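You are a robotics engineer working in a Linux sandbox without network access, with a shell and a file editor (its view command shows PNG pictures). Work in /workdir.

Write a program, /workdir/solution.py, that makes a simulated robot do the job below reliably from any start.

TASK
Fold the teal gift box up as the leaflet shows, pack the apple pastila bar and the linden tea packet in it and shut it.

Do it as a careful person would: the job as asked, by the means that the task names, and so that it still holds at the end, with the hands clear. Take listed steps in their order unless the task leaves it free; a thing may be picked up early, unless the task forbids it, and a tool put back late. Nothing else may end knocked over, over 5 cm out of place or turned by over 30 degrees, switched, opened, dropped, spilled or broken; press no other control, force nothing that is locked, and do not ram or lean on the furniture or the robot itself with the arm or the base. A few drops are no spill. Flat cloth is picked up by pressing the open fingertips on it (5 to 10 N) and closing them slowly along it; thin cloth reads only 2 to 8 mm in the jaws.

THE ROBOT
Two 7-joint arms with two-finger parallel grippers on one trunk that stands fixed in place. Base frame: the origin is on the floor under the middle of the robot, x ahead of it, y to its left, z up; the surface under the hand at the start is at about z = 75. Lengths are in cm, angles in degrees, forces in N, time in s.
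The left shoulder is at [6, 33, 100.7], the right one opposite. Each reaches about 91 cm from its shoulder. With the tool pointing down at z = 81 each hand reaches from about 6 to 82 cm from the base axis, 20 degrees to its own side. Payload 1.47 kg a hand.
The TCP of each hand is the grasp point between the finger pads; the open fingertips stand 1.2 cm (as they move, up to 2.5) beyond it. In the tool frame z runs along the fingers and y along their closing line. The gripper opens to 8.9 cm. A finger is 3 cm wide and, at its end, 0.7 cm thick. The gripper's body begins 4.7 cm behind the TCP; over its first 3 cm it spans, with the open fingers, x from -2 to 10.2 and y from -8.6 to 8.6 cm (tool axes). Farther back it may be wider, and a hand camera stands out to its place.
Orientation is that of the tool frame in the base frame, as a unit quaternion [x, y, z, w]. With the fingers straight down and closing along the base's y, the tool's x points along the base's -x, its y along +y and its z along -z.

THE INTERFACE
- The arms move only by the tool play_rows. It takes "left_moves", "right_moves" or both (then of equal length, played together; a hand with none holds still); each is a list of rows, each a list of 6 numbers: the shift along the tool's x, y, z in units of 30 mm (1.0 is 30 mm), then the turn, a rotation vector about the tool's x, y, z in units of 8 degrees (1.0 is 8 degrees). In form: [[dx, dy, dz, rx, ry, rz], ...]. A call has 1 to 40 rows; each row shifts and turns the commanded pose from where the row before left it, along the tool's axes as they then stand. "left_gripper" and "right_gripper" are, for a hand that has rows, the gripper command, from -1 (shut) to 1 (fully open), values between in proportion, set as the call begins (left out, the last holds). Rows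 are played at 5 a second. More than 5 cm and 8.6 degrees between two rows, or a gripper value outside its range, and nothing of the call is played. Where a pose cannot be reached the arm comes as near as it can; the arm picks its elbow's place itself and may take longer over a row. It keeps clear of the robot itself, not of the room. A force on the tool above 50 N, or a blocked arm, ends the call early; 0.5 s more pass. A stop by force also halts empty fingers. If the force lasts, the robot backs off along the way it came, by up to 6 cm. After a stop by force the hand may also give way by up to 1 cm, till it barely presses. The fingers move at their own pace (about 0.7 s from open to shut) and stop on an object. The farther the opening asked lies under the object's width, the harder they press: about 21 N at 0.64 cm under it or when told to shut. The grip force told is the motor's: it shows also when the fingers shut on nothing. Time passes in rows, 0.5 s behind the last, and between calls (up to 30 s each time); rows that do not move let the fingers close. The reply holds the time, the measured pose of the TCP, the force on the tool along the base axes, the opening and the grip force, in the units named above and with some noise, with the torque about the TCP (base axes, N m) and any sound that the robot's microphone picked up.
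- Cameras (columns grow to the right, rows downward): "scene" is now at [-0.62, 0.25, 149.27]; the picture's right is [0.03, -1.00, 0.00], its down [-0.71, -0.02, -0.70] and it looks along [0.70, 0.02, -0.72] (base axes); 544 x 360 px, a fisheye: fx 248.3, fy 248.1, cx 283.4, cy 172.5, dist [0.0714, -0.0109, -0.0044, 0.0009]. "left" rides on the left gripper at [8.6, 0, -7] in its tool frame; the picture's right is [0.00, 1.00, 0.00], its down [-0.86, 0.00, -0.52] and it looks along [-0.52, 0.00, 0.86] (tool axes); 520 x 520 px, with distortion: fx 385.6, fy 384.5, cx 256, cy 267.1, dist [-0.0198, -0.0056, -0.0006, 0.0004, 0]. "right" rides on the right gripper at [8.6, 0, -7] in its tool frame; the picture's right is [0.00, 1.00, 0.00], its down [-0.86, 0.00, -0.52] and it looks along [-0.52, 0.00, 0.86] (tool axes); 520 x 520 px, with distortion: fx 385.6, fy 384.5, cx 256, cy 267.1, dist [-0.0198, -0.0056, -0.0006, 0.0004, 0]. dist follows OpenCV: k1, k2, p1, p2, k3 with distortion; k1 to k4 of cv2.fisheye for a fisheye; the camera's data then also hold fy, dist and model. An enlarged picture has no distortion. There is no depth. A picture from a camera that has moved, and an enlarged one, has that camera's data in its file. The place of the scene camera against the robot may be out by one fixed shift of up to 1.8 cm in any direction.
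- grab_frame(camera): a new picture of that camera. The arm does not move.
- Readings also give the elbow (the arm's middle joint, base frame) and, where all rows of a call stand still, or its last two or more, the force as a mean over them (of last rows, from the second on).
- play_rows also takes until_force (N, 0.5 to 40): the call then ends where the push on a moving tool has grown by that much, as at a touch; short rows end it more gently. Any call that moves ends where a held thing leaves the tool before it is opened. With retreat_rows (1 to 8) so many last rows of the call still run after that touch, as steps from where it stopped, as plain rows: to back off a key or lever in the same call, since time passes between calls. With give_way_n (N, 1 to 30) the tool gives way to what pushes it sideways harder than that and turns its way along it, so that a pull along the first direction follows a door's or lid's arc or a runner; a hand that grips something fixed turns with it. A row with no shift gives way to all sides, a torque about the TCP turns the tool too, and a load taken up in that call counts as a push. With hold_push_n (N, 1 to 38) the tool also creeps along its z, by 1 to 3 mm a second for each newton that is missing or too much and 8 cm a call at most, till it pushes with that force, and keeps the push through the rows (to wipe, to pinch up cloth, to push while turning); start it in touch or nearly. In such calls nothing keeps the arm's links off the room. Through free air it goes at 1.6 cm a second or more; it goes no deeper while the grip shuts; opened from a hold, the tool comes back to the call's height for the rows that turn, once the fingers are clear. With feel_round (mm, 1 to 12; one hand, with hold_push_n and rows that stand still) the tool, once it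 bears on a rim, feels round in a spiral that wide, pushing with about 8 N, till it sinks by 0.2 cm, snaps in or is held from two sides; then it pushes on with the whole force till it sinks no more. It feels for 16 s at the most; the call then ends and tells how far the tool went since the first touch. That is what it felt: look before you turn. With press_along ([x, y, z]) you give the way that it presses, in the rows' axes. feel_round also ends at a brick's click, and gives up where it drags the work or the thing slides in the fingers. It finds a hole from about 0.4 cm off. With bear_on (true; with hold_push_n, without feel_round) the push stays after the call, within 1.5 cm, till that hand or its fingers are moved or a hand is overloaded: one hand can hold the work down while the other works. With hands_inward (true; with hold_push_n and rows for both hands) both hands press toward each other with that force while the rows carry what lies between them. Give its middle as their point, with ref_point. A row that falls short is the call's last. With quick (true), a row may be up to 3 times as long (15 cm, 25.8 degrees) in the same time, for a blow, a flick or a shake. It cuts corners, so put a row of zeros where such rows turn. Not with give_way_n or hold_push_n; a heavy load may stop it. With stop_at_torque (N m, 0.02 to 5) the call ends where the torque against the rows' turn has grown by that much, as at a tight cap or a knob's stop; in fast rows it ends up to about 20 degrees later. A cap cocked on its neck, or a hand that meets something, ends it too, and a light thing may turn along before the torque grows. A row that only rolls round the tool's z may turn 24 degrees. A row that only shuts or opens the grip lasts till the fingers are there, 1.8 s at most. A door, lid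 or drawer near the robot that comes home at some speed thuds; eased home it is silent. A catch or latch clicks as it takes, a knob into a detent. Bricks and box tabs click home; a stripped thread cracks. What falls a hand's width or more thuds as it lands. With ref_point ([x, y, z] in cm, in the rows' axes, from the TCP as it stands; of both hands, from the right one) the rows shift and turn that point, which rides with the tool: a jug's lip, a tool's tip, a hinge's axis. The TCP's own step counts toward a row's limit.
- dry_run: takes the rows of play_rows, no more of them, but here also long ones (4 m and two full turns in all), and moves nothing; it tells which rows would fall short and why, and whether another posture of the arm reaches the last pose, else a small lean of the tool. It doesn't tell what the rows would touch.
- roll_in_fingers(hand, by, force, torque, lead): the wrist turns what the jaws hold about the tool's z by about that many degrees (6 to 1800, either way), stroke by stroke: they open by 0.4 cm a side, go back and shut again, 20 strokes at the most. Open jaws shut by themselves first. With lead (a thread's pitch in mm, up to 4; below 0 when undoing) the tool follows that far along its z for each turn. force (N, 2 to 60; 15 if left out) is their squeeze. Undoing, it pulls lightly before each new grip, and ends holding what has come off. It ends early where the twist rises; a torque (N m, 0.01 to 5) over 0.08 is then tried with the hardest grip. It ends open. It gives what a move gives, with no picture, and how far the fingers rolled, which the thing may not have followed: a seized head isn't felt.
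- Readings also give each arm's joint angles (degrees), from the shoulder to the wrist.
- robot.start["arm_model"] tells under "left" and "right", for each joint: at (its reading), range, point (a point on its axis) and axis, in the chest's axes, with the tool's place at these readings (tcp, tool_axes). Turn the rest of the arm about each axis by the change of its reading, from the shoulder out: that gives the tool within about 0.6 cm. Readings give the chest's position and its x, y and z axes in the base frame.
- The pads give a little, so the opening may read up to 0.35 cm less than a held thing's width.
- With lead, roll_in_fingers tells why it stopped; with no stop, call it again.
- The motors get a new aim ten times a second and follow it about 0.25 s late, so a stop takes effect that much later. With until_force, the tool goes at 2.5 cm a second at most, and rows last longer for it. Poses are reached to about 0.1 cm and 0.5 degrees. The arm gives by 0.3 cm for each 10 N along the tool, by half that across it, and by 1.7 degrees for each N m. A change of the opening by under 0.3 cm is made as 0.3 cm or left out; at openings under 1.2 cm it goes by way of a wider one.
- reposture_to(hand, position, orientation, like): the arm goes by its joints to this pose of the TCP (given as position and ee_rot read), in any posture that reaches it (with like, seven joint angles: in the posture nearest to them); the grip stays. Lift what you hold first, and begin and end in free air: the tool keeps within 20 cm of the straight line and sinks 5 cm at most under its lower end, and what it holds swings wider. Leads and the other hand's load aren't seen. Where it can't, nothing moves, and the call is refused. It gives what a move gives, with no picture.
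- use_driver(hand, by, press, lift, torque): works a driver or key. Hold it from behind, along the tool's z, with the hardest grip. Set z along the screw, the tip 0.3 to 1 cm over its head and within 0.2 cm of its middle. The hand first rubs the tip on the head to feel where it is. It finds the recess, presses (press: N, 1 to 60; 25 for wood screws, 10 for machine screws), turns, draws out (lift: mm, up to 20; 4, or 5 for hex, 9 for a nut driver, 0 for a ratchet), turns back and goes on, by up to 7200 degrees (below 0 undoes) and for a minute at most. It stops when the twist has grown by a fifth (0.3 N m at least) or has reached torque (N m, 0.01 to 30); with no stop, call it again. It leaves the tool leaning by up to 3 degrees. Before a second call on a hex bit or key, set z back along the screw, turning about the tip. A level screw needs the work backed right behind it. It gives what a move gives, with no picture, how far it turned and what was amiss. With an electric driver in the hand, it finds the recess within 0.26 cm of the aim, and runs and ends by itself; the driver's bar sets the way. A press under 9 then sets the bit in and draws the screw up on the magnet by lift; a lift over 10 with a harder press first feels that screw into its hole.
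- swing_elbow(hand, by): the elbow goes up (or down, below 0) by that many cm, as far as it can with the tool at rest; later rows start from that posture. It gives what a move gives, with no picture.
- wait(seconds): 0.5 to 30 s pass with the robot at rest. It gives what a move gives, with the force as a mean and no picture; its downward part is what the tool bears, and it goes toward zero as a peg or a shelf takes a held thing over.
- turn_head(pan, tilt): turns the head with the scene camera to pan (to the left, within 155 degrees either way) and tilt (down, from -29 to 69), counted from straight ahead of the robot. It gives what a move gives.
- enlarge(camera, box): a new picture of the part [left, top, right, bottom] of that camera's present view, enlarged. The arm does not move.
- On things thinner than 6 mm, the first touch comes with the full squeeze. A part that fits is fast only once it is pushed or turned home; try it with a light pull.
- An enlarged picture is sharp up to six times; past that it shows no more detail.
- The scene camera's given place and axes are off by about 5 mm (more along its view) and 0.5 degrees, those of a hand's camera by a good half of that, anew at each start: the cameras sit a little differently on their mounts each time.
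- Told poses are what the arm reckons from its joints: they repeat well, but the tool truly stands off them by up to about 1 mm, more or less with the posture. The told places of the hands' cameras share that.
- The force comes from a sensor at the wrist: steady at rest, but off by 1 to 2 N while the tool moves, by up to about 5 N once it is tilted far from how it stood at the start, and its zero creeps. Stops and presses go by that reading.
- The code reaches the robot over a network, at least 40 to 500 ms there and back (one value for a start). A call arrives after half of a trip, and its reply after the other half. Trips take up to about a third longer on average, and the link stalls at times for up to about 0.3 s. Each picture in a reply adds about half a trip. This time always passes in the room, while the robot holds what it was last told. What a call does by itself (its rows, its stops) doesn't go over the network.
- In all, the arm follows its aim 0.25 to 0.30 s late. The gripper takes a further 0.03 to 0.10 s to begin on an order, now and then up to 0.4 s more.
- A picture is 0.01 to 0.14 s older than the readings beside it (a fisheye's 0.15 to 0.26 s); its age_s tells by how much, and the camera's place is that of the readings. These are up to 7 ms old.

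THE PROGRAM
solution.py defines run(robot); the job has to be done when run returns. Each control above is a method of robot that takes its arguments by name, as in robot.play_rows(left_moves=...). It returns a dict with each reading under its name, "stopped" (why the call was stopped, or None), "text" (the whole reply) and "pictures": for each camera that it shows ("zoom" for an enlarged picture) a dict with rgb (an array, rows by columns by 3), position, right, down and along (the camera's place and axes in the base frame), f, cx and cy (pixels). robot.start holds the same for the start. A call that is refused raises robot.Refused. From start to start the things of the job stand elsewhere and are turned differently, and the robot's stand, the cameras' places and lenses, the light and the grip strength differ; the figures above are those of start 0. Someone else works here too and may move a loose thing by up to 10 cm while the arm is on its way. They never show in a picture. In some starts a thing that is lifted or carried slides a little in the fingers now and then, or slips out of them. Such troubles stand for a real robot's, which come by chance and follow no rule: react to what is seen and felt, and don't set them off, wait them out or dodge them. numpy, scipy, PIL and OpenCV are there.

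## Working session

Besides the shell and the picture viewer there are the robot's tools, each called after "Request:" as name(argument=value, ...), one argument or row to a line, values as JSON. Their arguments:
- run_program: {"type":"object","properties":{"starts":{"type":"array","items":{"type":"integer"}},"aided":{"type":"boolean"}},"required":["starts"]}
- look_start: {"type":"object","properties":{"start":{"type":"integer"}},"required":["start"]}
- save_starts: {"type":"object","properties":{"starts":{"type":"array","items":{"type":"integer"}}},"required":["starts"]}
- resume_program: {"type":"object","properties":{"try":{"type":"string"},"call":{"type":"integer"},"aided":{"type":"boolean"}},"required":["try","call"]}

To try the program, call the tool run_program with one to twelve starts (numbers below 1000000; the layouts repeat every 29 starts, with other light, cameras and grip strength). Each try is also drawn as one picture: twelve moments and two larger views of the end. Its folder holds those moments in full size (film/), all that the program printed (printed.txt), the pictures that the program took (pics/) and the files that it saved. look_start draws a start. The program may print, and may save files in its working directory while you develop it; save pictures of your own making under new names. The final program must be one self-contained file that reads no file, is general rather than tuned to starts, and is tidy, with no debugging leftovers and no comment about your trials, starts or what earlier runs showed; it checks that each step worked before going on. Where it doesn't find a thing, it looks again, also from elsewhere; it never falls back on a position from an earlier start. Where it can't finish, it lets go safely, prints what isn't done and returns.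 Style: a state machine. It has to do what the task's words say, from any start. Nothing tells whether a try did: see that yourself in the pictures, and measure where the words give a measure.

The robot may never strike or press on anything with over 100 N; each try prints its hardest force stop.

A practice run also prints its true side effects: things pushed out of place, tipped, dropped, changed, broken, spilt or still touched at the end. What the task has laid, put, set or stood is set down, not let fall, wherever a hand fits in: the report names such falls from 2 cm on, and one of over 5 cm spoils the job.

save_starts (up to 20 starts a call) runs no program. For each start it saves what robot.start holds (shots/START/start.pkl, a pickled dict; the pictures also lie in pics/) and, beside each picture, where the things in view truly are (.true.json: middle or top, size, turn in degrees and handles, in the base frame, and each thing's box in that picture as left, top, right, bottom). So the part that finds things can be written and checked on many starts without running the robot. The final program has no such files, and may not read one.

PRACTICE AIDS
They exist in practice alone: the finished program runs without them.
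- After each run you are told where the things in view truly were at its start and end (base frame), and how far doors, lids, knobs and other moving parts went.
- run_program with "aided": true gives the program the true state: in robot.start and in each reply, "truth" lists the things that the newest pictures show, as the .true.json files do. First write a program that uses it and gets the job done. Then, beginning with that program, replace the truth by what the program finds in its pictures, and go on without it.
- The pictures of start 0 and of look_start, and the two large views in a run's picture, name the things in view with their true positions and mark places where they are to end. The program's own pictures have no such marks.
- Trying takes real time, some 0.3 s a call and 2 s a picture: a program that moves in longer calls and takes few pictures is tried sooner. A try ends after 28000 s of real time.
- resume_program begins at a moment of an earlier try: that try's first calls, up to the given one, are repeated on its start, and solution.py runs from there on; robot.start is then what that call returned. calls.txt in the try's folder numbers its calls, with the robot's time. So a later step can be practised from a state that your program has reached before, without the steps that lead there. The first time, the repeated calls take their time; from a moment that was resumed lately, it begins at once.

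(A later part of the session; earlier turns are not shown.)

```bash
cd /workdir; cat src/a_base.py src/b_model.py src/c_vision.py
```

```text
"""Folds the teal gift box, packs the pastila bar and the tea packet, and shuts the lid.

Lengths are in cm, angles in degrees and forces in N. The box frame has its origin under
the middle of the box's floor, x along the box, y toward the lid and z up.
"""
import re
from collections import Counter, namedtuple
from contextlib import suppress
from functools import partial

import cv2
import numpy as np
from scipy.optimize import least_squares
from scipy.spatial.transform import Rotation

LEFT, RIGHT = "left", "right"
SIDE = {LEFT: 1, RIGHT: -1}
HAND = {1: LEFT, -1: RIGHT}
EX, EY, UP = np.eye(3)


class Failed(Exception):
    """A step did not have the effect that it should."""


# ---------------------------------------------------------------- geometry

def vec(v):
    return np.array([*v, 0.0][:3], float)


def unit(v):
    return np.asarray(v, float) / np.linalg.norm(v)


def cos_sin(angle):
    return np.cos(np.radians(angle)), np.sin(np.radians(angle))


def wrap(angle, period=360):
    return (angle + period / 2) % period - period / 2


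def spin(axis, angle):
    """The rotation matrix for a turn about a unit axis."""
    x, y, z = axis
    k = np.array([[0, -z, y], [z, 0, -x], [-y, x, 0]])
    c, s = cos_sin(angle)
    return np.eye(3) + s * k + (1 - c) * k @ k


def rotvec(matrix):
    return Rotation.from_matrix(matrix).as_rotvec(degrees=True)


def from_rotvec(v):
    angle = np.linalg.norm(v)
    return spin(v / angle, angle) if angle > 1e-9 else np.eye(3)


def ray(toward, angle):
    """The direction that rises by an angle from a level one."""
    c, s = cos_sin(angle)
    return c * toward + s * UP


def turned(pose, point, axis, angle):
    """A pose (position, axes) after a turn about an axis through a point."""
    q = spin(axis, angle)
    return point + q @ (pose[0] - point), q @ pose[1]


def shifted(pose, by):
    return pose[0] + by, pose[1]


def backed(pose, by):
    """A hand's pose, drawn back along its fingers."""
    return shifted(pose, -by * pose[1][:, 2])


def compose(frame, pose):
    return frame[0] + frame[1] @ pose[0], frame[1] @ pose[1]


def relative(frame, pose):
    return (pose[0] - frame[0]) @ frame[1], frame[1].T @ pose[1]


# ---------------------------------------------------------------- the box

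HALF_CARD = 0.15
WALL_Y, SIDE_X, LID_X, LID_LENGTH = 5.4, 8.83, 7.7, 10.44
FRONT_HEIGHT = 6.25


class Panel:
    """A convex piece of the flat blank, hinged to its parent along its first edge."""

    def __init__(self, parent, outline, creases=()):
        self.parent = parent
        self.corners = corners = np.array([(x, y, HALF_CARD) for x, y in outline])
        edges = np.roll(corners, -1, 0) - corners
        lengths = np.linalg.norm(edges, axis=1)
        normals = np.cross(edges, UP) / lengths[:, None]
        self.normals = normals * np.sign(normals[0] @ (corners[0] - corners.mean(0)))
        self.offsets = (self.normals * corners).sum(1)
        self.axis = np.cross(UP, self.normals[0])
        marks = [(i, t) for i, length in enumerate(lengths)
                 for n in [max(1, round(length / 0.6))] for t in (np.arange(n) + 0.5) / n]
        self.rim = np.array([corners[i] + t * edges[i] for i, t in marks])
        self.rim_normals = np.array([self.normals[i] for i, _ in marks])
        self.rim_is_cut = np.array([i not in (0, *creases) for i, _ in marks])


def make_panels():
    def across(points):
        return [(-points[0][0], points[0][1]), *points, *[(-x, y) for x, y in points[:0:-1]]]

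    panels = {
        "floor": Panel(None, across([(SIDE_X, -WALL_Y), (SIDE_X, WALL_Y)]), (1, 2, 3)),
        "front": Panel("floor", across([(8.5, -WALL_Y), (8.5, -WALL_Y - FRONT_HEIGHT)]), (1, 3)),
        "back": Panel("floor", across([(8.5, WALL_Y), (8.5, 11.71)]), (1, 2, 3)),
        "lid": Panel("back", across([(LID_X, 11.71), (LID_X, 22.15)]), (1, 2, 3)),
        "tuck": Panel("lid", across([(7.25, 22.15), (7.25, 25.9), (6.7, 27.05), (5.3, 27.8)])),
    }
    for s in (1, -1):
        def strip(x0, y0, x1, y1):
            return [(s * x0, -y0), (s * x0, y0), (s * x1, y1), (s * x1, -y1)]

        for wall, t in (("front", -1), ("back", 1)):
            ear = [(8.5, 11.45), (8.5, 5.7), (13.45, 5.7), (13.45, 9.9), (11.0, 11.32)]
            panels[wall + " ear", s] = Panel(wall, [(s * x, t * y) for x, y in ear])
        panels["outer", s] = Panel("floor", strip(SIDE_X, 5.55, 15.13, 5.55), (2,))
        panels["top", s] = Panel(("outer", s), strip(15.13, 5.1, 15.81, 5.1), (2,))
        panels["inner", s] = Panel(("top", s), strip(15.81, 5.1, 21.85, 4.87))
        wing = [(LID_X, 21.5), (LID_X, 11.85), (9.6, 12.45), (11.5, 14.1), (13.1, 16.45), (13.1, 19.6)]
        panels["wing", s] = Panel("lid", [(s * x, y) for x, y in wing])
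    return panels


PANELS = make_panels()


def box_frame(state):
    return np.array([state["x"], state["y"], state["z"]]), spin(UP, state["yaw"])


def apart(state, other):
    """About how far the ends of the floor lie apart in two states."""
    shift = np.hypot(state["x"] - other["x"], state["y"] - other["y"])
    return shift + SIDE_X * np.radians(abs(wrap(state["yaw"] - other["yaw"])))


def placements(state):
    """Where each panel lies in the base frame: a rotation and a shift from the flat blank.

    A state holds the box's x, y, z and yaw, and under each panel's name the angle of its fold.
    The floor's is the angle by which it is tipped about its front edge.
    """
    placed = {}
    for name, panel in PANELS.items():
        axes, shift = placed[panel.parent] if panel.parent else box_frame(state)[::-1]
        fold, hinge = spin(panel.axis, state[name]), panel.corners[0]
        placed[name] = axes @ fold, shift + axes @ (hinge - fold @ hinge)
    return placed


def outlines(state):
    return [PANELS[name].corners @ axes.T + shift for name, (axes, shift) in placements(state).items()]


class Packet:
    """One of the things to pack, and where it was last seen."""

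    def __init__(self, name, colour, size):
        self.name, self.colour, self.size = name, colour, np.array(size)
        self.radius = np.linalg.norm(size[:2]) / 2
        self.place, self.yaw, self.fell_in = None, 0.0, False

    def corners(self, x, y, z, yaw):
        cube = np.array([(i, j, k) for i in (-0.5, 0.5) for j in (-0.5, 0.5) for k in (0, 1)])
        return (cube * self.size) @ spin(UP, yaw).T + [x, y, z]

# ---------------------------------------------------------------- vision

TEAL_LEVEL = 0.42
LENS_ERRORS = {camera: [(camera, i) for i in range(6)] for camera in ("scene", LEFT, RIGHT)}


class View:
    """A picture, its camera and its colour classes.

    The state holds six corrections for each camera, along and about the axes of its mount.
    """

    def __init__(self, picture, camera="scene", mount=np.eye(3)):
        self.camera, self.mount = camera, mount
        self.position = np.array(picture["position"], float)
        self.axes = np.array([picture[k] for k in ("right", "down", "along")], float).T
        self.focal = np.array([picture["f"], picture.get("fy", picture["f"])])
        self.centre = np.array([picture["cx"], picture["cy"]])
        self.dist, self.fisheye = picture.get("dist"), picture.get("model") == "fisheye"
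        self.rgb = cv2.GaussianBlur(np.asarray(picture["rgb"], np.float32), (0, 0), 0.7)
        r, g, b = cv2.split(self.rgb)
        cool, blue = np.log((g + 8) / (r + 8)), np.log((b + 8) / (g + 8))
        self.teal = cool - np.abs(blue)
        self.sharp_teal = g - r - np.abs(b - g)
        table = (cool > 0.12) & (blue > 0.02) & (self.teal < TEAL_LEVEL) & (g > 40)
        table_cool, table_blue = (np.median(c[table]) if table.any() else 0.3 for c in (cool, blue))
        near = (np.abs(cool - table_cool - 0.05) < 0.2) & (np.abs(blue - table_blue) < 0.13)
        self.table = np.float32(near & (self.teal < TEAL_LEVEL))
        self.teal_over_table = np.float32(self.teal > TEAL_LEVEL) - self.table
        self.pale = np.float32((cool + blue < table_cool + table_blue - 0.25) & (g > 80))
        self.colours = {"red": np.float32((cool < -0.4) & (cool < blue)),
                        "yellow": np.float32((blue < -0.4) & (cool > -0.4))}

    def eye(self, state):
        fix = np.array([state[k] for k in LENS_ERRORS[self.camera]])
        return self.position + self.mount @ fix[:3], from_rotvec(self.mount @ fix[3:]) @ self.axes

    def project(self, points, state):
        position, axes = self.eye(state)
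        local = (points - position) @ axes
        xy, z, k = local[..., :2], local[..., 2:], self.dist
        if self.fisheye:
            r = np.linalg.norm(xy, axis=-1, keepdims=True) + 1e-9
            t = np.arctan2(r, z)
            xy = xy / r * t * np.polyval([*k[3::-1], 1], t * t)
        else:
            xy = xy / np.maximum(z, 1e-3)
            if k is not None:
                r2 = np.minimum((xy * xy).sum(-1, keepdims=True), 2)
                p = np.array([k[3], k[2]])
                xy = xy * (np.polyval([k[4], k[1], k[0], 1], r2) + 2 * (xy @ p)[..., None]) + r2 * p
        return self.centre + self.focal * xy

    def scale(self, point, state):
        """Pixels to the cm near a point."""
        return self.focal[0] / np.linalg.norm(point - self.eye(state)[0])


def sample(image, pixels):
    pixels = np.float32(pixels)
    return cv2.remap(image, pixels[..., 0], pixels[..., 1], cv2.INTER_LINEAR)


class Edges:
    """The points of the model's rim at which a view should show teal ending."""

    def __init__(self, view, state):
        self.view = view
        placed, eye = placements(state), view.eye(state)[0]
        faces, parts = [], []
        for index, (name, panel) in enumerate(PANELS.items()):
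            axes, shift = placed[name]
            local_eye = (eye - shift) @ axes
            face = np.sign(local_eye[2]) * HALF_CARD * UP
            faces.append((axes, shift, local_eye, HALF_CARD + face[2]))
            sight = local_eye - panel.rim
            sight /= np.linalg.norm(sight, axis=1)[:, None]
            striped = panel.rim_is_cut & ((sight * panel.rim_normals).sum(1) > 0.4)
            rim = panel.rim + face
            parts.append((np.full(len(rim), index), rim, rim @ axes.T + shift,
                          panel.rim_normals @ axes.T, striped, np.abs(sight[:, 2]) > 0.15))
        owner, local, points, normals, striped, usable = map(np.concatenate, zip(*parts))
        for index, (panel, (axes, shift, local_eye, level)) in enumerate(zip(PANELS.values(), faces)):
            for offset in (-0.25, 0.3):
                rays = (points + offset * normals - shift) @ axes - local_eye
                depth = (level - local_eye[2]) / (rays[:, 2] + 1e-12)
                hits = (local_eye + rays * depth[:, None]) @ panel.normals.T - panel.offsets
                met = (hits.max(1) < 0.1) & (depth > 0) & (owner != index)
                usable &= ~(met & (depth < 0.996 if offset < 0 else (depth < 1.002) | ~striped))
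        self.owner, self.local = owner[usable], local[usable]
        points, normals = points[usable], normals[usable]
        self.pixels = view.project(points, state)
        outward = view.project(points + 0.1 * normals, state) - self.pixels
        turns = np.array([axes[:, 2] for axes, *_ in faces])[self.owner]
        along = view.project(points + 0.1 * np.cross(normals, turns), state) - self.pixels
        across = along[:, ::-1] * [1, -1] / (np.linalg.norm(along, axis=1)[:, None] + 1e-9)
        self.across = across * np.sign((across * outward).sum(1))[:, None]
        self.scale = view.scale(placed["floor"][1], state)

    def search(self, reach):
        """Finds where the teal ends, within reach cm of each point."""
        margin = int(0.7 * self.scale) + 2
        half = int(reach * self.scale) + 2
        steps = np.arange(-half - 4, half + margin + 1)
        line = self.pixels[:, None] + steps[None, :, None] * self.across[:, None]
        sharp, teal, table = (sample(i, line) for i in (self.view.sharp_teal, self.view.teal, self.view.table))
        teal = teal > TEAL_LEVEL

        def part(values, by):
            return values[:, 4 + by:2 * half + 5 + by]

        before, drop, after = (part(sharp, k - 1) - part(sharp, k + 1) for k in (-1, 0, 1))
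        ends = part(teal, -2) & part(teal, -4) & ~(part(teal, 1) & part(teal, 2))
        open_beyond = (part(table, margin) > 0.5) | part(teal, margin)
        good = ends & open_beyond & (drop >= before) & (drop > after) & (drop > 10)
        offsets = np.arange(-half, half + 1)
        rows, best = np.arange(len(line)), np.where(good, np.abs(offsets), 1e9).argmin(1)
        a, b, c = before[rows, best], drop[rows, best], after[rows, best]
        self.found = good[rows, best]
        self.gap = offsets[best] + np.clip(0.5 * (a - c) / np.minimum(a - 2 * b + c, -1e-6), -0.5, 0.5)
        clear = (part(table, 0) > 0.5) | part(teal, 0)
        self.unhidden = self.found | (clear.mean(1) > 0.6)
        return self

    def misfit(self, state, placed):
        """How many cm each found edge lies from the model's."""
        axes, shifts = (np.array(v)[self.owner] for v in zip(*placed.values()))
        pixels = self.view.project(np.einsum("nij,nj->ni", axes, self.local) + shifts, state)
        return ((((pixels - self.pixels) * self.across).sum(1) - self.gap) / self.scale)[self.found]

    def score(self):
        """Grows with each point that lies on an edge of the picture, and falls with each that plainly does not."""
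        nearness = self.found * np.exp(-(self.gap / self.scale / 0.3) ** 2)
        return (nearness - 0.5 * (1 - nearness) * self.unhidden).sum()

    def support(self, names=None):
        """How many points of the panels lie on an edge of the picture, and how many are in plain sight."""
        mine = np.isin(self.owner, [i for i, name in enumerate(PANELS) if names is None or name in names])
        return (mine & self.found & (np.abs(self.gap) < 0.2 * self.scale)).sum(), (mine & self.unhidden).sum()


def fit(views, state, spread, reaches=(1.5, 1.0, 0.6, 0.4, 0.3, 0.3)):
    """Moves the entries of the state that spread names till the model's edges meet the views'."""
    keys, prior = list(spread), state
    sigma = np.array([spread[k] for k in keys])
    for reach in reaches:
        edges = [Edges(view, state).search(reach) for view in views]

        def misfits(trial):
            placed = placements(trial)
            return np.concatenate([e.misfit(trial, placed) for e in edges])

        errors = misfits(state)
        slopes = np.array([misfits({**state, k: state[k] + 0.01}) - errors for k in keys]).T / 0.01
        drift = np.array([state[k] - prior[k] for k in keys])
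        step = np.zeros(len(keys))
        for _ in range(6):
            weights = 1 / (1 + ((errors + slopes @ step) / (0.25 * reach)) ** 2) ** 2 / 0.12 ** 2
            normal = slopes.T @ (slopes * weights[:, None]) + np.diag(sigma ** -2.0)
            step = -np.linalg.solve(normal, slopes.T @ (weights * errors) + drift / sigma ** 2)
        state = {**state, **{k: state[k] + d for k, d in zip(keys, step)}}
    return state


def merit(view, state):
    """How well the model's rim and its silhouette suit a view; for choosing among states that differ widely."""
    silhouette = np.zeros(view.teal.shape, np.float32)
    for outline in outlines(state):
        cv2.fillConvexPoly(silhouette, np.int32(view.project(outline, state).round()), 1)
    edges = Edges(view, state).search(0.6)
    return edges.score() + 0.6 * (silhouette * view.teal_over_table).sum() / edges.scale ** 2


def agreement(view, state, names=None):
    """The share of the model's rim in plain sight that lies on edges of the picture."""
    on_edge, in_sight = Edges(view, state).search(0.4).support(names)
    return on_edge / max(in_sight, 40 if names is None else 10)


class Plan:
    """A square of a level plane as a view shows it, rectified: columns along x, rows along y."""

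    def __init__(self, view, state, centre, half, pitch):
        self.eye, self.level, self.pitch = view.eye(state)[0], centre[2], pitch
        steps = pitch * np.arange(-round(half / pitch), round(half / pitch) + 1)
        self.points = centre + np.dstack([*np.meshgrid(steps, steps), np.zeros((len(steps),) * 2)])
        self.origin = self.points[0, 0, :2]
        self.pixels = view.project(self.points, state)

    def image(self, layer):
        return sample(layer, self.pixels)

    def cast(self, points):
        """Where on the plane the points appear."""
        rays = points - self.eye
        return (self.eye + rays * (self.level - self.eye[2]) / rays[:, 2:])[:, :2]

    def cells(self, points):
        return np.int32(np.round((points[..., :2] - self.origin) / self.pitch))


def match_box(view, state, turns, reach):
    """Slides and turns the model's silhouette to where it best covers the teal."""
    centre = box_frame(state)[0]
    plan, window = Plan(view, state, centre, 32 + reach, 0.5), Plan(view, state, centre, 32, 0.5)
    image = plan.image(view.teal_over_table)
    matches = []
    for turn in turns:
        trial = {**state, "yaw": state["yaw"] + turn}
        stencil = np.zeros(window.points.shape[:2], np.float32)
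        for outline in outlines(trial):
            cv2.fillConvexPoly(stencil, window.cells(window.cast(outline)), 1)
        scores = cv2.matchTemplate(image, 2 * stencil - cv2.dilate(stencil, np.ones((9, 9))), cv2.TM_CCORR)
        _, score, _, cell = cv2.minMaxLoc(scores)
        x, y = centre[:2] + 0.5 * np.array(cell) - reach
        matches.append((score, {**trial, "x": x, "y": y}))
    return max(matches, key=lambda match: match[0])[1]


def match_packet(view, state, packet, centre, half):
    """The x, y and yaw of the patch whose outline is most like the packet's, or None.

    Patches are tried in the packet's colour alone, and together with its label and any glare.
    """
    plan = Plan(view, state, centre + UP * packet.size[2] / 2, half, 0.15)
    coloured, pale = (plan.image(layer) > 0.5 for layer in (view.colours[packet.colour], view.pale))
    bearings, area = np.array(cos_sin(np.arange(0, 360, 7.5))), packet.size[:2].prod() / plan.pitch ** 2

    def misfit(p, hull):
        outline = plan.cast(packet.corners(p[0], p[1], centre[2], p[2]))
        return (outline @ bearings).max(0) - (hull @ bearings).max(0)

    matches = []
    for mask in (coloured, coloured | pale):
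        count, labels = cv2.connectedComponents(cv2.morphologyEx(np.uint8(mask), cv2.MORPH_CLOSE, np.ones((7, 7))))
        for label in np.flatnonzero(np.bincount(labels[coloured], minlength=count) > 0.15 * area):
            cells = cv2.convexHull(np.argwhere(labels.T == label))[:, 0]
            if 0.7 < cv2.contourArea(cells) / area < 2.2:
                hull = plan.origin + plan.pitch * cells
                matches += [least_squares(misfit, [*hull.mean(0), yaw], args=[hull]) for yaw in (10, 70, 130)]
    best = min(matches, key=lambda match: match.cost, default=None)
    return best.x if best is not None and np.sqrt(np.mean(best.fun ** 2)) < 0.4 else None
```

```bash
cd /workdir; cat src/d_arms.py src/e_eyes.py
```

```text
# ---------------------------------------------------------------- the arms

FULL_WIDTH = 8.9
HAND_CAMERA, HAND_SIGHT = np.array([8.6, 0, -7]), unit([-0.52, 0, 0.86])
UPRIGHT = [-15, -35, -10, 135, -5, 75, -20]  # joint angles with the elbow high over the shoulder
BALL = 1.42 * UP  # the middle of the rounded end that the shut fingers make, in the tool frame


def fingertip(width=0.0):
    """The point between the fingertips, in the tool frame."""
    return (np.sqrt(5.5 ** 2 - (width / 2 - 0.9) ** 2) - 3.0) * UP


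def pad_tip(axes, toward, width):
    """The end of the pad of the finger that lies toward a direction, in the tool frame."""
    return fingertip(width) + np.sign(axes[:, 1] @ toward) * width / 2 * EY


def pointing(along, camera):
    """Tool axes with the fingers along a direction and the camera on a given side."""
    z = unit(along)
    x = unit(camera - z * (camera @ z))
    return np.column_stack([x, np.cross(z, x), z])


def leaning(lean, camera):
    """Tool axes with the fingers down and the hand leaning toward x and y by a pair of angles."""
    return pointing(-np.tan(np.radians(vec(lean))) - UP, camera)


def posed(point, axes, local=fingertip()):
    """The pose that puts a point of the tool frame at a place."""
    return vec(point) - axes @ local, axes


class Chain:
    """The kinematics of one arm."""

    def __init__(self, start, hand):
        model = start["arm_model"][hand]
        chest, origin = np.array(start["chest axes"]).T, np.array(start["chest position"])
        self.at, self.range = np.array(model["at"]), np.array(model["range"])
        self.points = np.array(model["point"]) @ chest.T + origin
        self.axes = [unit(chest @ axis) for axis in model["axis"]]
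        self.tool = chest @ model["tcp"] + origin, chest @ np.array(model["tool_axes"]).T

    def solve(self, pose, joints):
        """Joint angles near the given ones for a pose, and how far they miss it."""
        for _ in range(60):
            link, pivots, axes = (np.zeros(3), np.eye(3)), [], []
            for point, axis, change in zip(self.points, self.axes, joints - self.at):
                pivots.append(link[0] + link[1] @ point)
                axes.append(link[1] @ axis)
                link = turned(link, pivots[-1], axes[-1], change)
            tool = compose(link, self.tool)
            error = np.r_[pose[0] - tool[0], 20 * np.radians(rotvec(pose[1] @ tool[1].T))]
            if np.abs(error).max() < 0.02:
                break
            slopes = np.r_[np.cross(axes, tool[0] - pivots).T, 20 * np.array(axes).T]
            step = np.degrees(slopes.T @ np.linalg.solve(slopes @ slopes.T + 2 * np.eye(6), error))
            joints = joints + step * min(1, 15 / np.abs(step).max())
            joints[:6] = np.clip(joints[:6], self.range[:6, 0] + 3, self.range[:6, 1] - 3)
        return joints, np.abs(error).max()


class Arms:
    """Moves the hands through poses of the base frame and keeps the latest readings."""

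    def __init__(self, robot):
        self.robot, self.reading, self.clicks = robot, robot.start, 0
        self.chains = {hand: Chain(robot.start, hand) for hand in SIDE}
        self.aim = {hand: self.pose(hand) for hand in SIDE}

    def call(self, control, **arguments):
        reply = getattr(self.robot, control)(**arguments)
        if "left_position" in reply:
            self.reading = reply
        self.clicks += str(reply.get("heard")).count("click")
        return reply

    def pose(self, hand):
        axes = Rotation.from_quat(self.reading[hand + "_ee_rot"]).as_matrix()
        return np.array(self.reading[hand + "_position"], float), axes

    def force(self, hand):
        return np.array(self.reading.get(hand + "_mean force", self.reading[hand + "_ft_force"]))

    def width(self, hand):
        return self.reading[hand + "_gripper_width"]

    def joints(self, hand):
        return np.array(self.reading[hand + "_joint angles"], float)

    def reaches(self, hand, pose):
        """Whether the arm gets to a pose with a little to spare."""
        outward = unit(pose[0] - self.chains[hand].points[0])
        return self.chains[hand].solve(shifted(pose, 1.5 * outward), self.joints(hand))[1] < 0.05

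    def subdivide(self, ways, step, turn):
        """Cuts the hands' ways into equally many poses that lie at most a row apart."""
        last, poses = {hand: self.aim[hand] for hand in ways}, {hand: [] for hand in ways}
        for i in range(max(map(len, ways.values()))):
            goals = {hand: way[min(i, len(way) - 1)] for hand, way in ways.items()}
            legs = {hand: (goal[0] - last[hand][0], rotvec(last[hand][1].T @ goal[1]))
                    for hand, goal in goals.items()}
            count = int(max(max(np.linalg.norm(shift) / step, np.linalg.norm(twist) / turn)
                            for shift, twist in legs.values()) - 1e-6) + 1
            for hand, (shift, twist) in legs.items():
                poses[hand] += [(last[hand][0] + t * shift, last[hand][1] @ from_rotvec(t * twist))
                                for t in np.arange(1, count + 1) / count]
            last = goals
        return poses

    def play(self, ways, width=None, step=3.0, turn=7.0, still=0, carrying=False, **options):
        """Takes each hand through its poses. Tells whether an expected touch ended the move.

        Card that slides off shut fingers stops a move as a lost load does; unless carrying, the move goes on.
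        """
        poses = self.subdivide(ways, step, turn)
        poses = {hand: way + way[-1:] * still for hand, way in poses.items()}
        while any(poses.values()):
            for hand, way in poses.items():
                steps = map(relative, [self.aim[hand], *way], way[:40])
                options[hand + "_moves"] = [[*map(float, np.r_[p / 3, rotvec(r) / 8])] for p, r in steps]
                if width is not None:
                    options[hand + "_gripper"] = min(1.0, 2 * width / FULL_WIDTH - 1)
            reply = self.call("play_rows", **options)
            short = "out of reach" in reply["text"]
            for hand, way in poses.items():
                goal = way[:40][-1]
                lost = reply["stopped"] or short or "hold_push_n" in options
                self.aim[hand] = self.pose(hand) if lost else goal
                if short and np.linalg.norm(self.pose(hand)[0] - goal[0]) > 2:
                    raise Failed(f"the {hand} hand fell short of its aim")
            if not reply["stopped"]:
                poses = {hand: way[40:] for hand, way in poses.items()}
            elif "until_force" in options and "as was asked" in reply["text"]:
                return True
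            elif "left the tool" not in reply["text"]:
                raise Failed(f"the move was stopped: {reply['stopped']}")
            elif carrying:
                raise Failed("the load slipped out of the fingers")
            elif "hold_push_n" in options:
                break
            else:
                row = int(re.search(r"stopped in row (\d+)", reply["text"]).group(1))
                rest = {hand: way[min(row, len(way) - 1):] for hand, way in poses.items()}
                poses = self.subdivide(rest, step, turn)
        return False

    def route(self, hand, goal):
        """A straight way to a pose, rolling the way round that the wrist's last joint allows."""
        start = self.aim[hand]
        bend = np.cross(start[1][:, 2], goal[1][:, 2])
        angle = np.degrees(np.arctan2(np.linalg.norm(bend), start[1][:, 2] @ goal[1][:, 2]))
        swing = bend / (np.linalg.norm(bend) + 1e-12) * angle
        short = rotvec((from_rotvec(swing) @ start[1]).T @ goal[1])[2]
        ways = []
        for roll in (short, short - np.copysign(360, short)):
            count = int(max(np.hypot(roll, angle) / 7.5, np.linalg.norm(goal[0] - start[0]) / 4)) + 1
            way = [(start[0] + t * (goal[0] - start[0]), from_rotvec(t * swing) @ start[1] @ spin(UP, t * roll))
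                   for t in np.arange(1, count + 1) / count]
            joints, excess = self.joints(hand), 0
            for pose in way[2::3] + way[-1:]:
                joints = self.chains[hand].solve(pose, joints)[0]
                excess = max(excess, abs(joints[6]) - 168)
            if excess <= 0:
                return way
            ways.append((excess, way))
        return min(ways, key=lambda way: way[0])[1]

    def travel(self, goals, width=None, **options):
        self.play({hand: self.route(hand, goal) for hand, goal in goals.items()}, width, 4.5, 8.2, **options)

    def raise_elbow(self, hand):
        with suppress(self.robot.Refused):
            self.call("swing_elbow", hand=hand, by=30)

    def straighten(self, hand):
        """Brings an arm in free air back to its upright posture, in which it has the most room."""
        if abs(self.joints(hand)[0] - UPRIGHT[0]) > 25:
            self.raise_elbow(hand)
        if abs(self.joints(hand)[0]) > 90:
            with suppress(self.robot.Refused):
                self.call("reposture_to", hand=hand, position=self.reading[hand + "_position"],
                          orientation=self.reading[hand + "_ee_rot"], like=UPRIGHT)
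            self.aim[hand] = self.pose(hand)

    def shift(self, hand, by):
        """Shifts a hand, whatever it was aimed at, and takes where it ends as its aim."""
        self.play({hand: [shifted(self.aim[hand], by)]}, step=2.5, still=1)
        self.aim[hand] = self.pose(hand)

    def grip(self, hands, width):
        self.play({hand: [self.aim[hand]] for hand in hands}, width, still=3)

    def press(self, hand, force, rows=6, **options):
        """Pushes straight down on what lies just under the fingers."""
        down = [*map(float, -self.aim[hand][1][2])]
        self.play({hand: [self.aim[hand]]}, still=rows, hold_push_n=force, press_along=down, **options)

    def wait(self, seconds):
        self.call("wait", seconds=seconds)


# ---------------------------------------------------------------- looking

TABLE_HEIGHT = 75.0
WORK_AREA = np.array([58.0, 0.0, TABLE_HEIGHT])
HEAD_TILT = 52
FRONT_FACE = 1.9  # by so much the table's blue front seems to lengthen its top


def parked(hand, state):
    """Where a hand waits, out of the way and out of the head's view of the work."""
    return np.array([34, 48 * SIDE[hand], state["z"] + 27]), leaning((0, 0), EX)


class Eyes:
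    """Takes pictures and keeps the model of the box."""

    def __init__(self, arms):
        self.arms, self.scene = arms, None
        self.box = dict.fromkeys([*PANELS, *sum(LENS_ERRORS.values(), []), "yaw"], 0.0)
        self.box.update(zip("xyz", WORK_AREA))
        self.doubts = {("scene", 2): 2}  # what may be off besides the box's place, and by about how much

    def face(self, pan=0):
        self.arms.call("turn_head", pan=pan, tilt=HEAD_TILT)
        self.arms.wait(0.5)
        self.glance()

    def glance(self):
        self.scene = View(self.arms.call("grab_frame", camera="scene")["pictures"]["scene"])

    def zoom(self, point, half):
        """A close view from the head of what lies within half cm of a point."""
        rows, columns = self.scene.rgb.shape[:2]
        radius = min(half * self.scene.scale(point, self.box), rows / 2 - 1)
        centre = np.clip(self.scene.project(point, self.box), radius, [columns - radius, rows - radius])
        box = [int(v) for v in np.r_[centre - radius, centre + radius]]
        return View(self.arms.call("enlarge", camera="scene", box=box)["pictures"]["zoom"])

    def zoom_on(self, state, half=25):
        rims = np.concatenate(outlines(state))
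        return self.zoom((rims.min(0) + rims.max(0)) / 2, half)

    def from_hand(self, hand):
        picture = self.arms.call("grab_frame", camera=hand)["pictures"][hand]
        return View(picture, hand, self.arms.pose(hand)[1])

    def view_from_above(self, hand, target, camera=EX, lean=25, distance=46):
        """Takes a hand to where its camera looks at a point, and takes a picture."""
        axes = leaning(-lean * camera, camera)
        self.arms.travel({hand: posed(target - distance * axes @ HAND_SIGHT, axes, HAND_CAMERA)}, FULL_WIDTH, still=3)
        return self.from_hand(hand)

    def estimate(self, guess, folds, slack=8):
        """Looks at the box. Gives the state near a guess that fits best, how well it does, and the view.

        Each named fold comes with the angle that it should have, or with a range of those that it may have.
        """
        ranges = {name: angles for name, angles in folds.items() if isinstance(angles, range)}
        guess = {**guess, **{name: angle for name, angle in folds.items() if name not in ranges}}
        view, place = self.zoom_on(guess), {"x": 0.7, "y": 0.7, "yaw": 2}

        def settle(state):
            for _ in range(min(len(ranges), 2)):
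                state = fit([view], state, place)
                for name, angles in ranges.items():
                    state = max(({**state, name: angle} for angle in angles), key=partial(merit, view))
            return fit([view], state, {**place, **self.doubts, **dict.fromkeys(folds, slack)})

        state = settle(guess)
        if agreement(view, state) < 0.7:
            state = max(state, settle(match_box(view, state, range(-40, 41, 4), 12)), key=partial(merit, view))
        return state, agreement(view, state), view

    def find_box(self, folds):
        """Looks for the box all over the table, and turns the head if it is not found."""
        for pan in (0, 25, -25):
            self.face(pan)
            guess = match_box(self.scene, self.box, range(0, 360, 4), 40)
            spread = {"x": 3, "y": 3, "yaw": 5, **self.doubts}
            guess = fit([self.zoom_on(guess, 30)], guess, spread, (2.5, 1.5, 1.0, 0.6, 0.4))
            state, share, _ = self.estimate(guess, folds)
            if share > 0.55:
                self.box = state
                if pan:
                    self.face()
                return
        raise Failed("the box is not to be seen")

    def calibrate(self, hand):
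        """Sets the head's camera right by the flat blank, seen from three sides by a hand's."""
        target = compose(box_frame(self.box), (4 * EY, np.eye(3)))[0]
        side = SIDE[hand] * EY
        views = [self.view_from_above(hand, target, camera, lean)
                 for camera, lean in ((side, 5), (EX, 25), (-side, 35))]
        self.arms.travel({hand: parked(hand, self.box)})
        head_view = self.zoom(target, 30)
        loose, reaches = {"x": 3, "y": 3, "yaw": 3}, (3, 2, 1, 0.5)
        by_head, state = fit([head_view], self.box, loose, reaches), fit(views, self.box, loose, reaches)
        if apart(by_head, self.box) > 0.8:
            raise Failed("the flat box moved while it was looked at")
        for key, error in zip("xy", LENS_ERRORS["scene"]):
            state[error] += state[key] - by_head[key]
        spread = {**loose, "z": 0.5, **dict(zip(LENS_ERRORS["scene"], [1.5] * 3 + [0.5] * 3)),
                  **dict.fromkeys(LENS_ERRORS[hand], 0.3)}
        state = fit([*views, head_view], state, spread, (1, 0.6, 0.4, 0.3, 0.3, 0.3))
        if min(agreement(view, state) for view in (*views, head_view)) < 0.6:
            raise Failed("the views of the flat box do not agree")
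        self.box, self.doubts = state, {}

    def on_table(self, point):
        return vec([*point[:2], self.box["z"]])

    def map_table(self):
        """A plan of the table, and where on it nothing but the box stands."""
        self.glance()
        plan = Plan(self.scene, self.box, self.on_table(WORK_AREA), 70, 1.0)
        top = np.uint8(plan.image(np.maximum(self.scene.table, self.scene.teal > TEAL_LEVEL)) > 0.5)
        return plan, cv2.morphologyEx(top, cv2.MORPH_CLOSE, np.ones((3, 3)))

    def find_table_edge(self):
        plan, top = self.map_table()
        column, row = plan.cells(box_frame(self.box)[0])
        return self.box["x"] - np.median(top[row - 20:row + 21, column::-1].argmin(1)) + FRONT_FACE

    def find_packet(self, packet, view, centre, half):
        """Notes where a view shows a packet near a point, and at that point's level. Tells whether it does."""
        found = match_packet(view, self.box, packet, centre, half)
        if found is not None:
            packet.place, packet.yaw = vec([*found[:2], centre[2]]), found[2]
        return found is not None

    def off_middle(self, packet, view, level):
        """How far along the box from its middle a view shows the top of a packet that lies that way, or None."""
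        origin, axes = box_frame(self.box)
        plan = Plan(view, self.box, origin + (level + packet.size[2]) * UP, 10, 0.05)
        coloured = np.uint8(plan.image(view.colours[packet.colour]) > 0.5)
        patch = cv2.morphologyEx(coloured, cv2.MORPH_OPEN, np.ones((5, 5)))
        x, y, _ = ((plan.points[patch > 0] - origin) @ axes).T
        x = x[(np.abs(x) < SIDE_X) & (np.abs(y) < WALL_Y)]
        ends = np.percentile(x, [0.5, 99.5]) if len(x) else np.zeros(2)
        return ends.mean() if abs(np.ptp(ends) - packet.size[0]) < 0.5 else None

    def seek_packet(self, packet):
        """Looks for a packet where it last was, then all over the table, then through the hands' cameras."""
        last = [] if packet.place is None else [self.on_table(packet.place)]
        spots = [self.on_table(WORK_AREA + y * EY) for y in (35, -35, 0, 60, -60)]
        for spot in last + spots:
            if self.find_packet(packet, self.zoom(spot, 25), spot, 35):
                return
        for spot in last + spots[:3]:
            hand = LEFT if spot[1] > 0 else RIGHT
            found = self.find_packet(packet, self.view_from_above(hand, spot), spot, 35)
            self.arms.travel({hand: parked(hand, self.box)})
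            if found:
                return
        raise Failed(f"the {packet.name} is not to be seen")
```

```bash
cd /workdir; cat src/f_poses.py src/g_bench.py; cat dev/sol_dev.py dev/inj.py dev/ov.py
```

```text
# ---------------------------------------------------------------- hand poses in the box frame

FRONT_HINGE = np.array([0, -WALL_Y, HALF_CARD])
BACK_HINGE = np.array([0, WALL_Y, HALF_CARD])
LID_HINGE = np.array([0, WALL_Y, 6.46])
SCOOP_WIDTH, PINCH_WIDTH, SADDLE_WIDTH = 6.2, 5.2, 4.3


def sweep(pose_for, *stops):
    """The poses for arguments that run through some stops in small steps."""
    stops = np.array(stops, float).reshape(len(stops), -1)
    return [pose_for(*arguments) for start, end in zip(stops, stops[1:])
            for arguments in np.linspace(start, end, int(np.abs(end - start).max() / 7) + 2)[1:]]


def by_pad(point, toward, lean, camera, width):
    """Open jaws that lean toward a direction, with the tip of the finger on that side at a point."""
    axes = leaning(lean * toward, camera)
    return posed(point, axes, pad_tip(axes, toward, width))


def by_front_edge(x, lean, camera, angle=0, drop=0.0, gap=0.0, width=3.5):
    """The outer pad at a gap from the front wall's edge, its lowest point by drop under that edge.

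    The hand leans along the wall, away from its camera.
    """
    axes = spin(np.cross(camera, UP), lean) @ leaning((0, -5), camera)
    point = FRONT_HINGE + x * EX + FRONT_HEIGHT * ray(-EY, angle) - gap * EY
    return posed(point + (1.5 * cos_sin(lean)[1] - drop) * UP, axes, pad_tip(axes, -EY, width))


def on_front_wall(x, angle, lean, camera, height=3.9):
    """Jaws over the front wall as it stands at an angle, the hand leaning along the wall."""
    axes = spin(EX, 90 - angle) @ leaning((lean, 0), camera)
    return posed(FRONT_HINGE + x * EX + height * ray(-EY, angle), axes)


def behind_back_wall(radius, angle, lean, camera):
    """Shut fingers against the outside of the back wall as it stands at an angle."""
    point = BACK_HINGE + radius * ray(EY, angle) + 1.3 * ray(EY, angle - 90)
    return posed(point, leaning((0, lean), camera), BALL)


def by_ear(side, end, outward, inward, lean, height=1.4):
    """Shut fingers near an ear, counted from its hinge: along the wall, and into the box."""
    return posed((side * (8.5 + outward), end * (5.5 - inward), height), leaning((side * lean, 0), -EY))


def on_lid_corner(lid):
    """The left hand's jaws on a far corner of the lid. The lid's angle counts from level and wide open."""
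    along = ray(EY, lid)
    return posed(LID_HINGE + 4.9 * EX + 9.3 * along, pointing(-EX - along, EX - along))


def on_tuck_end(lid, fold):
    """The left hand's jaws on an end of the folded tuck flap."""
    along = ray(EY, lid + fold)
    point = LID_HINGE + 5 * EX + LID_LENGTH * ray(EY, lid) + 3.6 * along
    return posed(point, pointing(-EX - 0.7 * along[2] * along, along))


def wing_grip(side, lid, fold):
    """Jaws on a wing of the lid."""
    along, inward = ray(EY, lid), ray(EY, lid + 90)
    across = np.array(cos_sin(fold)) @ [side * EX, inward]
    c, s = cos_sin(55)
    point = LID_HINGE + side * LID_X * EX + 6 * along + 2.3 * across
    return posed(point, pointing(-c * across - s * along, s * across - c * along))


def wing_pinch(side, lid, x, gap=3.1, width=PINCH_WIDTH):
    """Jaws round the lid's side, the inner pad at a gap from the lid."""
    along, inward = ray(EY, lid), ray(EY, lid + 90)
    c, s = cos_sin(28)
    axes = pointing(-c * side * EX - s * along, s * side * EX - c * along)
    return posed(LID_HINGE + side * x * EX + 5.2 * along + gap * inward, axes, pad_tip(axes, inward, width))


def behind_tuck(lid, fold, radius):
    """The right hand's shut fingers against the outside of the tuck flap."""
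    point = LID_HINGE + LID_LENGTH * ray(EY, lid) + radius * ray(EY, lid + fold) + 1.3 * ray(EY, lid + fold - 90)
    return posed(point + EX, leaning((0, 10), -EX), BALL)


def astride_tuck(lid, fold, tilt=0):
    """The right hand's open jaws astride the tuck flap's crease, which keeps the flap folded."""
    skew = 15
    radius = (SADDLE_WIDTH - 0.36) * cos_sin(fold / 2 + skew)[1] / cos_sin(fold)[1]
    axes = spin(EX, -skew - tilt) @ pointing(ray(EY, lid + fold) - ray(EY, lid), -EX)
    point = LID_HINGE + (LID_LENGTH - radius) * ray(EY, lid) - HALF_CARD * ray(EY, lid + 90)
    return posed(point, axes, pad_tip(axes, EY, SADDLE_WIDTH))


def backstop(gap):
    """The left hand's shut fingers behind the back wall, so that the box cannot slide."""
    return posed((0, WALL_Y + 1.15 + gap, 3), pointing((-0.5, -0.55, -0.72), EX), BALL)


def glide(state, *stops):
    """The states that the box passes on its way through stops of x, y and yaw."""
    states = [state]
    for x, y, yaw in stops:
        start = states[-1]
        change = np.array([x - start["x"], y - start["y"], wrap(yaw - start["yaw"])])
        count = int(np.abs(change / [2, 2, 5]).max()) + 1
        states += [{**start, **{k: start[k] + d * i / count for k, d in zip(("x", "y", "yaw"), change)}}
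                   for i in range(1, count + 1)]
    return states[1:]


# ---------------------------------------------------------------- moves that the steps share

OVER_WALLS = 10.0  # the height at which fingertips carry a packet over the box
THINNEST = 0.12  # jaws that are open by less hold nothing


class Workbench:
    """Moves round the box. Poses are in the box frame unless said otherwise."""

    def __init__(self, robot):
        self.arms = Arms(robot)
        self.eyes = Eyes(self.arms)
        self.troubles = (Failed, robot.Refused)
        self.held = {}  # the packet in a hand

    @property
    def box(self):
        return self.eyes.box

    def in_base(self, pose):
        return compose(box_frame(self.box), pose)

    def in_box(self, points):
        origin, axes = box_frame(self.box)
        return (points - origin) @ axes

    def aim(self, hand):
        return relative(box_frame(self.box), self.arms.aim[hand])

    def where(self, hand, local=fingertip()):
        position, axes = self.arms.pose(hand)
        return self.in_box(position + axes @ local)

    def force(self, hand):
        return self.arms.force(hand) @ box_frame(self.box)[1]

    def look(self, folds=None, slack=8):
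        """Brings the model in step with the box, which has to be about where it was left."""
        expected = self.box
        state, share, view = self.eyes.estimate(expected, folds or {}, slack)
        if share < 0.4:
            raise Failed("the box does not look as it should")
        self.eyes.box = state
        if apart(state, expected) > 3:
            raise Failed("the box is not where it was left")
        return view

    def move(self, hand, *way, **options):
        return self.arms.play({hand: [self.in_base(pose) for pose in way]}, **options)

    def travel(self, hand, pose, width=None, **options):
        self.arms.travel({hand: self.in_base(pose)}, width, **options)

    def roll(self, hand, point, axis, angle, **options):
        """Turns a hand, with what it holds, about an axis."""
        steps = np.linspace(0, angle, int(abs(angle) / 6) + 2)[1:]
        self.move(hand, *[turned(self.aim(hand), point, axis, a) for a in steps], **options)

    def withdraw(self, hand, by):
        self.arms.shift(hand, -by * self.arms.aim[hand][1][:, 2])

    def release(self, hand, width=3.5, by=7):
        self.arms.grip([hand], width)
        self.withdraw(hand, by)

    def park(self, *hands):
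        self.arms.travel({hand: parked(hand, self.box) for hand in hands})
        for hand in hands:
            self.arms.straighten(hand)

    def reachable(self, hand, leans, pose_for):
        """The first of some leans with which a hand gets to a pose."""
        for lean in leans:
            if self.arms.reaches(hand, self.in_base(pose_for(lean))):
                return lean
        raise Failed(f"the box is out of the {hand} hand's reach")

    def check_grip(self, hand, least, most, thing):
        if not least <= self.arms.width(hand) <= most:
            raise Failed(f"the {hand} hand, {self.arms.width(hand):.1f} cm open, does not hold the {thing}")

    def reach(self, hand, thing, *way):
        """Moves a hand close by a thing that it is not meant to touch."""
        if self.move(hand, *way, step=2, until_force=10):
            raise Failed(f"a finger ran into the {thing}")

    def take_card(self, hand, pose, width, thing):
        """Comes to a standing piece of card along the fingers, looks once more, and grips it."""
        self.travel(hand, shifted(backed(pose, 5), 2 * UP), width)
        self.look()
        self.reach(hand, "box", backed(pose, 5), pose)
        self.arms.grip([hand], 0)
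        self.check_grip(hand, THINNEST, 0.8, thing)

    def take_front_wall(self, hand, x, lean, camera, angle=None, height=3.9):
        """Grips the front wall as a handle, and turns it to an angle if one is given."""
        self.take_card(hand, on_front_wall(x, self.box["front"], lean, camera, height), 4, "front wall")
        if angle is not None:
            self.move(hand, on_front_wall(x, angle, lean, camera, height), still=1)
            self.box["front"] = angle
        self.look({"front": self.box["front"]}, 3)

    def carry_box(self, hand, *stops):
        """Slides the box over the table by the wall that a hand holds."""
        grip, states = self.aim(hand), glide(self.box, *stops)
        try:
            self.arms.play({hand: [compose(box_frame(state), grip) for state in states]}, still=2, carrying=True)
        finally:
            position, axes = compose(self.arms.pose(hand), relative(grip, (np.zeros(3), np.eye(3))))
            self.box.update(x=position[0], y=position[1], yaw=np.degrees(np.arctan2(axes[1, 0], axes[0, 0])))
        self.check_grip(hand, THINNEST, 0.8, "front wall")

    def feel(self, hand, direction, force, stride, thing):
        """Steps along a direction till the hand pushes that way with about a force."""
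        for _ in range(12):
            felt = -self.force(hand) @ direction
            if felt > 0.8 * force:
                return
            step = stride if felt < 0.4 * force else 0.05 * (force - felt)
            self.move(hand, shifted(self.aim(hand), step * direction), step=0.2, still=2)
        raise Failed(f"{thing} was not felt")

    def hold_down(self, hand, pose, force):
        """Presses on the box from a pose just over it, and stays pressing."""
        self.move(hand, pose, step=2)
        self.arms.press(hand, force, bear_on=True)
        if self.force(hand)[2] < force / 3:
            raise Failed("the box is not held down")

    # -------- packets

    @staticmethod
    def grasp_pose(packet):
        """The pose, in the base frame, for taking a packet by its long sides."""
        along = spin(UP, wrap(packet.yaw, 180))[:, 0]
        return posed(packet.place + 0.55 * UP, leaning((0, 0), along), fingertip(packet.size[1]))

    def pick(self, packet):
        """Takes a packet up, and tells with which hand."""
        hand, width = LEFT if packet.place[1] > 0 else RIGHT, packet.size[1]
        for _ in range(4):
            expected = packet.place
            self.arms.travel({hand: shifted(self.grasp_pose(packet), 9 * UP)}, FULL_WIDTH, still=2)
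            if not self.eyes.find_packet(packet, self.eyes.from_hand(hand), expected, 20):
                view = self.eyes.view_from_above(hand, expected, distance=36)
                if not self.eyes.find_packet(packet, view, expected, 25):
                    raise Failed(f"the {packet.name} is not where it was")
            elif np.linalg.norm(packet.place - expected) < 1.5:
                break
        grasp = self.grasp_pose(packet)
        self.arms.travel({hand: shifted(grasp, 8 * UP)}, width + 2.5)
        if self.arms.play({hand: [grasp]}, step=1, until_force=6):
            raise Failed(f"a finger met something beside the {packet.name}")
        self.arms.grip([hand], width - 0.35)
        self.held[hand] = packet
        self.arms.play({hand: [shifted(grasp, 1.5 * UP)]}, step=1, still=1, carrying=True)
        self.check_packet(hand)
        return hand

    def holds_packet(self, hand):
        return hand in self.held and -0.25 < self.arms.width(hand) - self.held[hand].size[1] < 0.4

    def check_packet(self, hand):
        if not self.holds_packet(hand):
            raise Failed(f"the {hand} hand does not hold the {self.held[hand].name}")

    def lower(self, hand, level):
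        """Lowers a packet till it touches, and tells whether it has come down to a level over the table."""
        tip = fingertip(self.arms.width(hand))
        goal = shifted(self.arms.aim[hand], (level + 0.05 - self.where(hand, tip)[2]) * UP)
        self.arms.play({hand: [goal]}, step=0.25, until_force=4)
        return self.where(hand, tip)[2] < level + 2.5

    def leave_packet(self, hand):
        self.release(hand, self.held.pop(hand).size[1] + 1, 13)

    def let_go(self):
        """Puts back what a hand holds, frees both hands and takes them out of the way."""
        for hand in SIDE:
            self.arms.aim[hand] = self.arms.pose(hand)
        for hand in sorted(SIDE, key=lambda hand: -self.where(hand)[2]):
            for _ in range(2):
                try:
                    self.clear_hand(hand)
                    break
                except self.troubles as trouble:
                    print(f"The {hand} hand is not clear: {trouble}.")
                    self.arms.raise_elbow(hand)

    def clear_hand(self, hand):
        if self.holds_packet(hand):
            self.arms.shift(hand, (OVER_WALLS - self.where(hand)[2]) * UP)
            self.arms.travel({hand: shifted(self.grasp_pose(self.held[hand]), 9 * UP)})
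            self.lower(hand, 0)
            self.leave_packet(hand)
        self.held.pop(hand, None)
        if np.linalg.norm(self.arms.aim[hand][0] - parked(hand, self.box)[0]) > 3:
            width = self.arms.width(hand)
            self.release(hand, max(width + 2, 7) if width > THINNEST else 0, 9)
            self.arms.shift(hand, max(0, 20 - self.where(hand)[2]) * UP)
            self.park(hand)
import sys; sys.path.insert(0,'/workdir/dev')
from shim import *
def run(robot):
    dev_run(robot)
import sys,os; sys.path.insert(0,'/workdir/dev')
from shim import *
class D(Dev):
    done=False; spot=(0,0,10); yaw=0
    def lay_in_box(s,hand,packet,level):
        if not D.done:
            D.done=True
            axes=spin(UP,D.yaw)@leaning((0,0),-EY if packet is s.tea else SIDE[hand]*EX)
            s.move(hand, shifted(s.aim(hand),(10-s.where(hand)[2])*UP))
            s.travel(hand,posed(D.spot,axes,fingertip(packet.size[1])),still=2)
            s.arms.grip([hand],packet.size[1]+1); s.arms.wait(1); s.arms.grip([hand],packet.size[1]-.35)
            s.eyes.from_hand(hand); t=s.true_packet(packet)
            if t: print('DROPPED',s.in_box(np.array(t['centre'])).round(1),t.get('yaw'),t.get('tilt'))
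            raise Failed('injected slip')
        super().lay_in_box(hand,packet,level)
    def enter(s,state):
        if state=='pack' and D.done and len(s.packed)>D.n: raise Stop
        return super().enter(state)
def go(robot,pk,n,spot,yaw):
    D.spot=spot; D.yaw=yaw; D.n=n
    dev_run(robot,resume=pk,cls=D,stop='crease_wings')
import sys,json,glob,time; sys.path.insert(0,'/workdir/dev')
from shim import *
def overlay(v,st,S=1.5):
    e=Edges(v,st).search(.4); im=cv2.resize(np.uint8(v.rgb[...,::-1]),None,fx=S,fy=S,interpolation=cv2.INTER_CUBIC)
    for p,f,g,u in zip(e.pixels,e.found,e.gap,e.unhidden):
        cv2.circle(im,tuple(int(round((c+.5)*S-.5)) for c in p),2,(0,255,0) if f and abs(g)<.2*e.scale else (0,0,255) if u else (255,0,255),-1)
    return im
def looks(run): return {l[0]:l for l in pickle.load(open(glob.glob(f'/workdir/runs/{run}/looks.pkl')[0],'rb'))}
def sheet(ims,cols=3,size=500):
    ims=[cv2.resize(i,(size,size),interpolation=cv2.INTER_AREA) for i in ims]; ims+=[np.zeros_like(ims[0])]*(-len(ims)%cols)
    cv2.imwrite('/workdir/pics/m.png',np.vstack([np.hstack(ims[i:i+cols]) for i in range(0,len(ims),cols)]))
if __name__=='__main__':
    ims=[]
    for a in sys.argv[1:]:
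        run,ns=a.split(':'); L=looks(run)
        for n in ns.split(','): l=L[int(n)]; ims.append(overlay(View(l[1]),l[4]))
    sheet(ims,min(3,len(ims)))
```

```bash
cd /workdir; ls runs/106_start20 runs/106_start20/pics | head -80; cat runs/106_start20/printed.txt; sed -n 312,345p runs/106_start20/calls.txt | cut -c1-260; ls runs/100_start35
```

```text
runs/106_start20:
calls.txt
film
film.png
pics
printed.txt
solution.py

runs/106_start20/pics:
000_left.json
000_left.png
000_right.json
000_right.png
000_scene.json
000_scene.png
005_scene.json
005_scene.png
006_zoom.json
006_zoom.png
007_zoom.json
007_zoom.png
009_right.json
009_right.png
012_right.json
012_right.png
014_right.json
014_right.png
017_zoom.json
017_zoom.png
018_scene.json
018_scene.png
019_zoom.json
019_zoom.png
020_zoom.json
020_zoom.png
021_scene.json
021_scene.png
023_right.json
023_right.png
036_zoom.json
036_zoom.png
037_scene.json
037_scene.png
039_left.json
039_left.png
052_zoom.json
052_zoom.png
054_zoom.json
054_zoom.png
058_zoom.json
058_zoom.png
079_zoom.json
079_zoom.png
093_zoom.json
093_zoom.png
095_zoom.json
095_zoom.png
102_zoom.json
102_zoom.png
104_zoom.json
104_zoom.png
109_zoom.json
109_zoom.png
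112_zoom.json
112_zoom.png
126_zoom.json
126_zoom.png
139_zoom.json
139_zoom.png
142_zoom.json
142_zoom.png
145_zoom.json
145_zoom.png
152_zoom.json
152_zoom.png
154_zoom.json
154_zoom.png
159_zoom.json
159_zoom.png
176_zoom.json
Trouble in shutting the lid: the box is not where it was left.
Trouble in creasing the lid's wings: the right hand, 0.0 cm open, does not hold the front wall.
Trouble in creasing the lid's wings: the right hand, 0.0 cm open, does not hold the front wall.
Trouble in creasing the lid's wings: the right hand, 0.0 cm open, does not hold the front wall.
Trouble in creasing the lid's wings: the box is not where it was left.
Not done: creasing the lid's wings, shutting the lid, pressing the lid home.
312 613.5 s play_rows
313 614.7 s play_rows
314 617.3 s play_rows
315 619.9 s play_rows
316 619.9 s enlarge
317 622.2 s play_rows
318 624.8 s play_rows
319 626.8 s play_rows
320 631.4 s play_rows
321 633.7 s play_rows
322 635.1 s play_rows
323 636.9 s play_rows
324 639.5 s play_rows
325 640.6 s play_rows
326 643.2 s play_rows
327 645.8 s play_rows
328 647.6 s play_rows
329 648.8 s play_rows
330 650.1 s play_rows
331 655.9 s play_rows
332 658.3 s play_rows
333 660.7 s play_rows
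334 661.6 s play_rows
335 662.4 s play_rows
336 664.3 s play_rows
337 667.9 s play_rows
338 668.0 s enlarge
339 668.6 s enlarge
340 669.8 s enlarge
341 673.9 s play_rows
342 674.0 s enlarge
343 678.6 s play_rows
344 680.4 s play_rows
345 681.8 s play_rows
calls.txt
extra.pkl
film
film.png
job_000_survey.pkl
job_015_make_room.pkl
job_031_raise_front.pkl
job_063_crease_front.pkl
job_071_raise_back.pkl
job_091_crease_back.pkl
job_101_fold_ears.pkl
job_134_fold_ears.pkl
job_156_lock_sides.pkl
job_193_lock_sides.pkl
job_226_pack.pkl
job_246_pack.pkl
job_269_crease_wings.pkl
job_304_shut_lid.pkl
job_327_press_lid.pkl
looks.pkl
main.py
pics
printed.txt
solution.py
```

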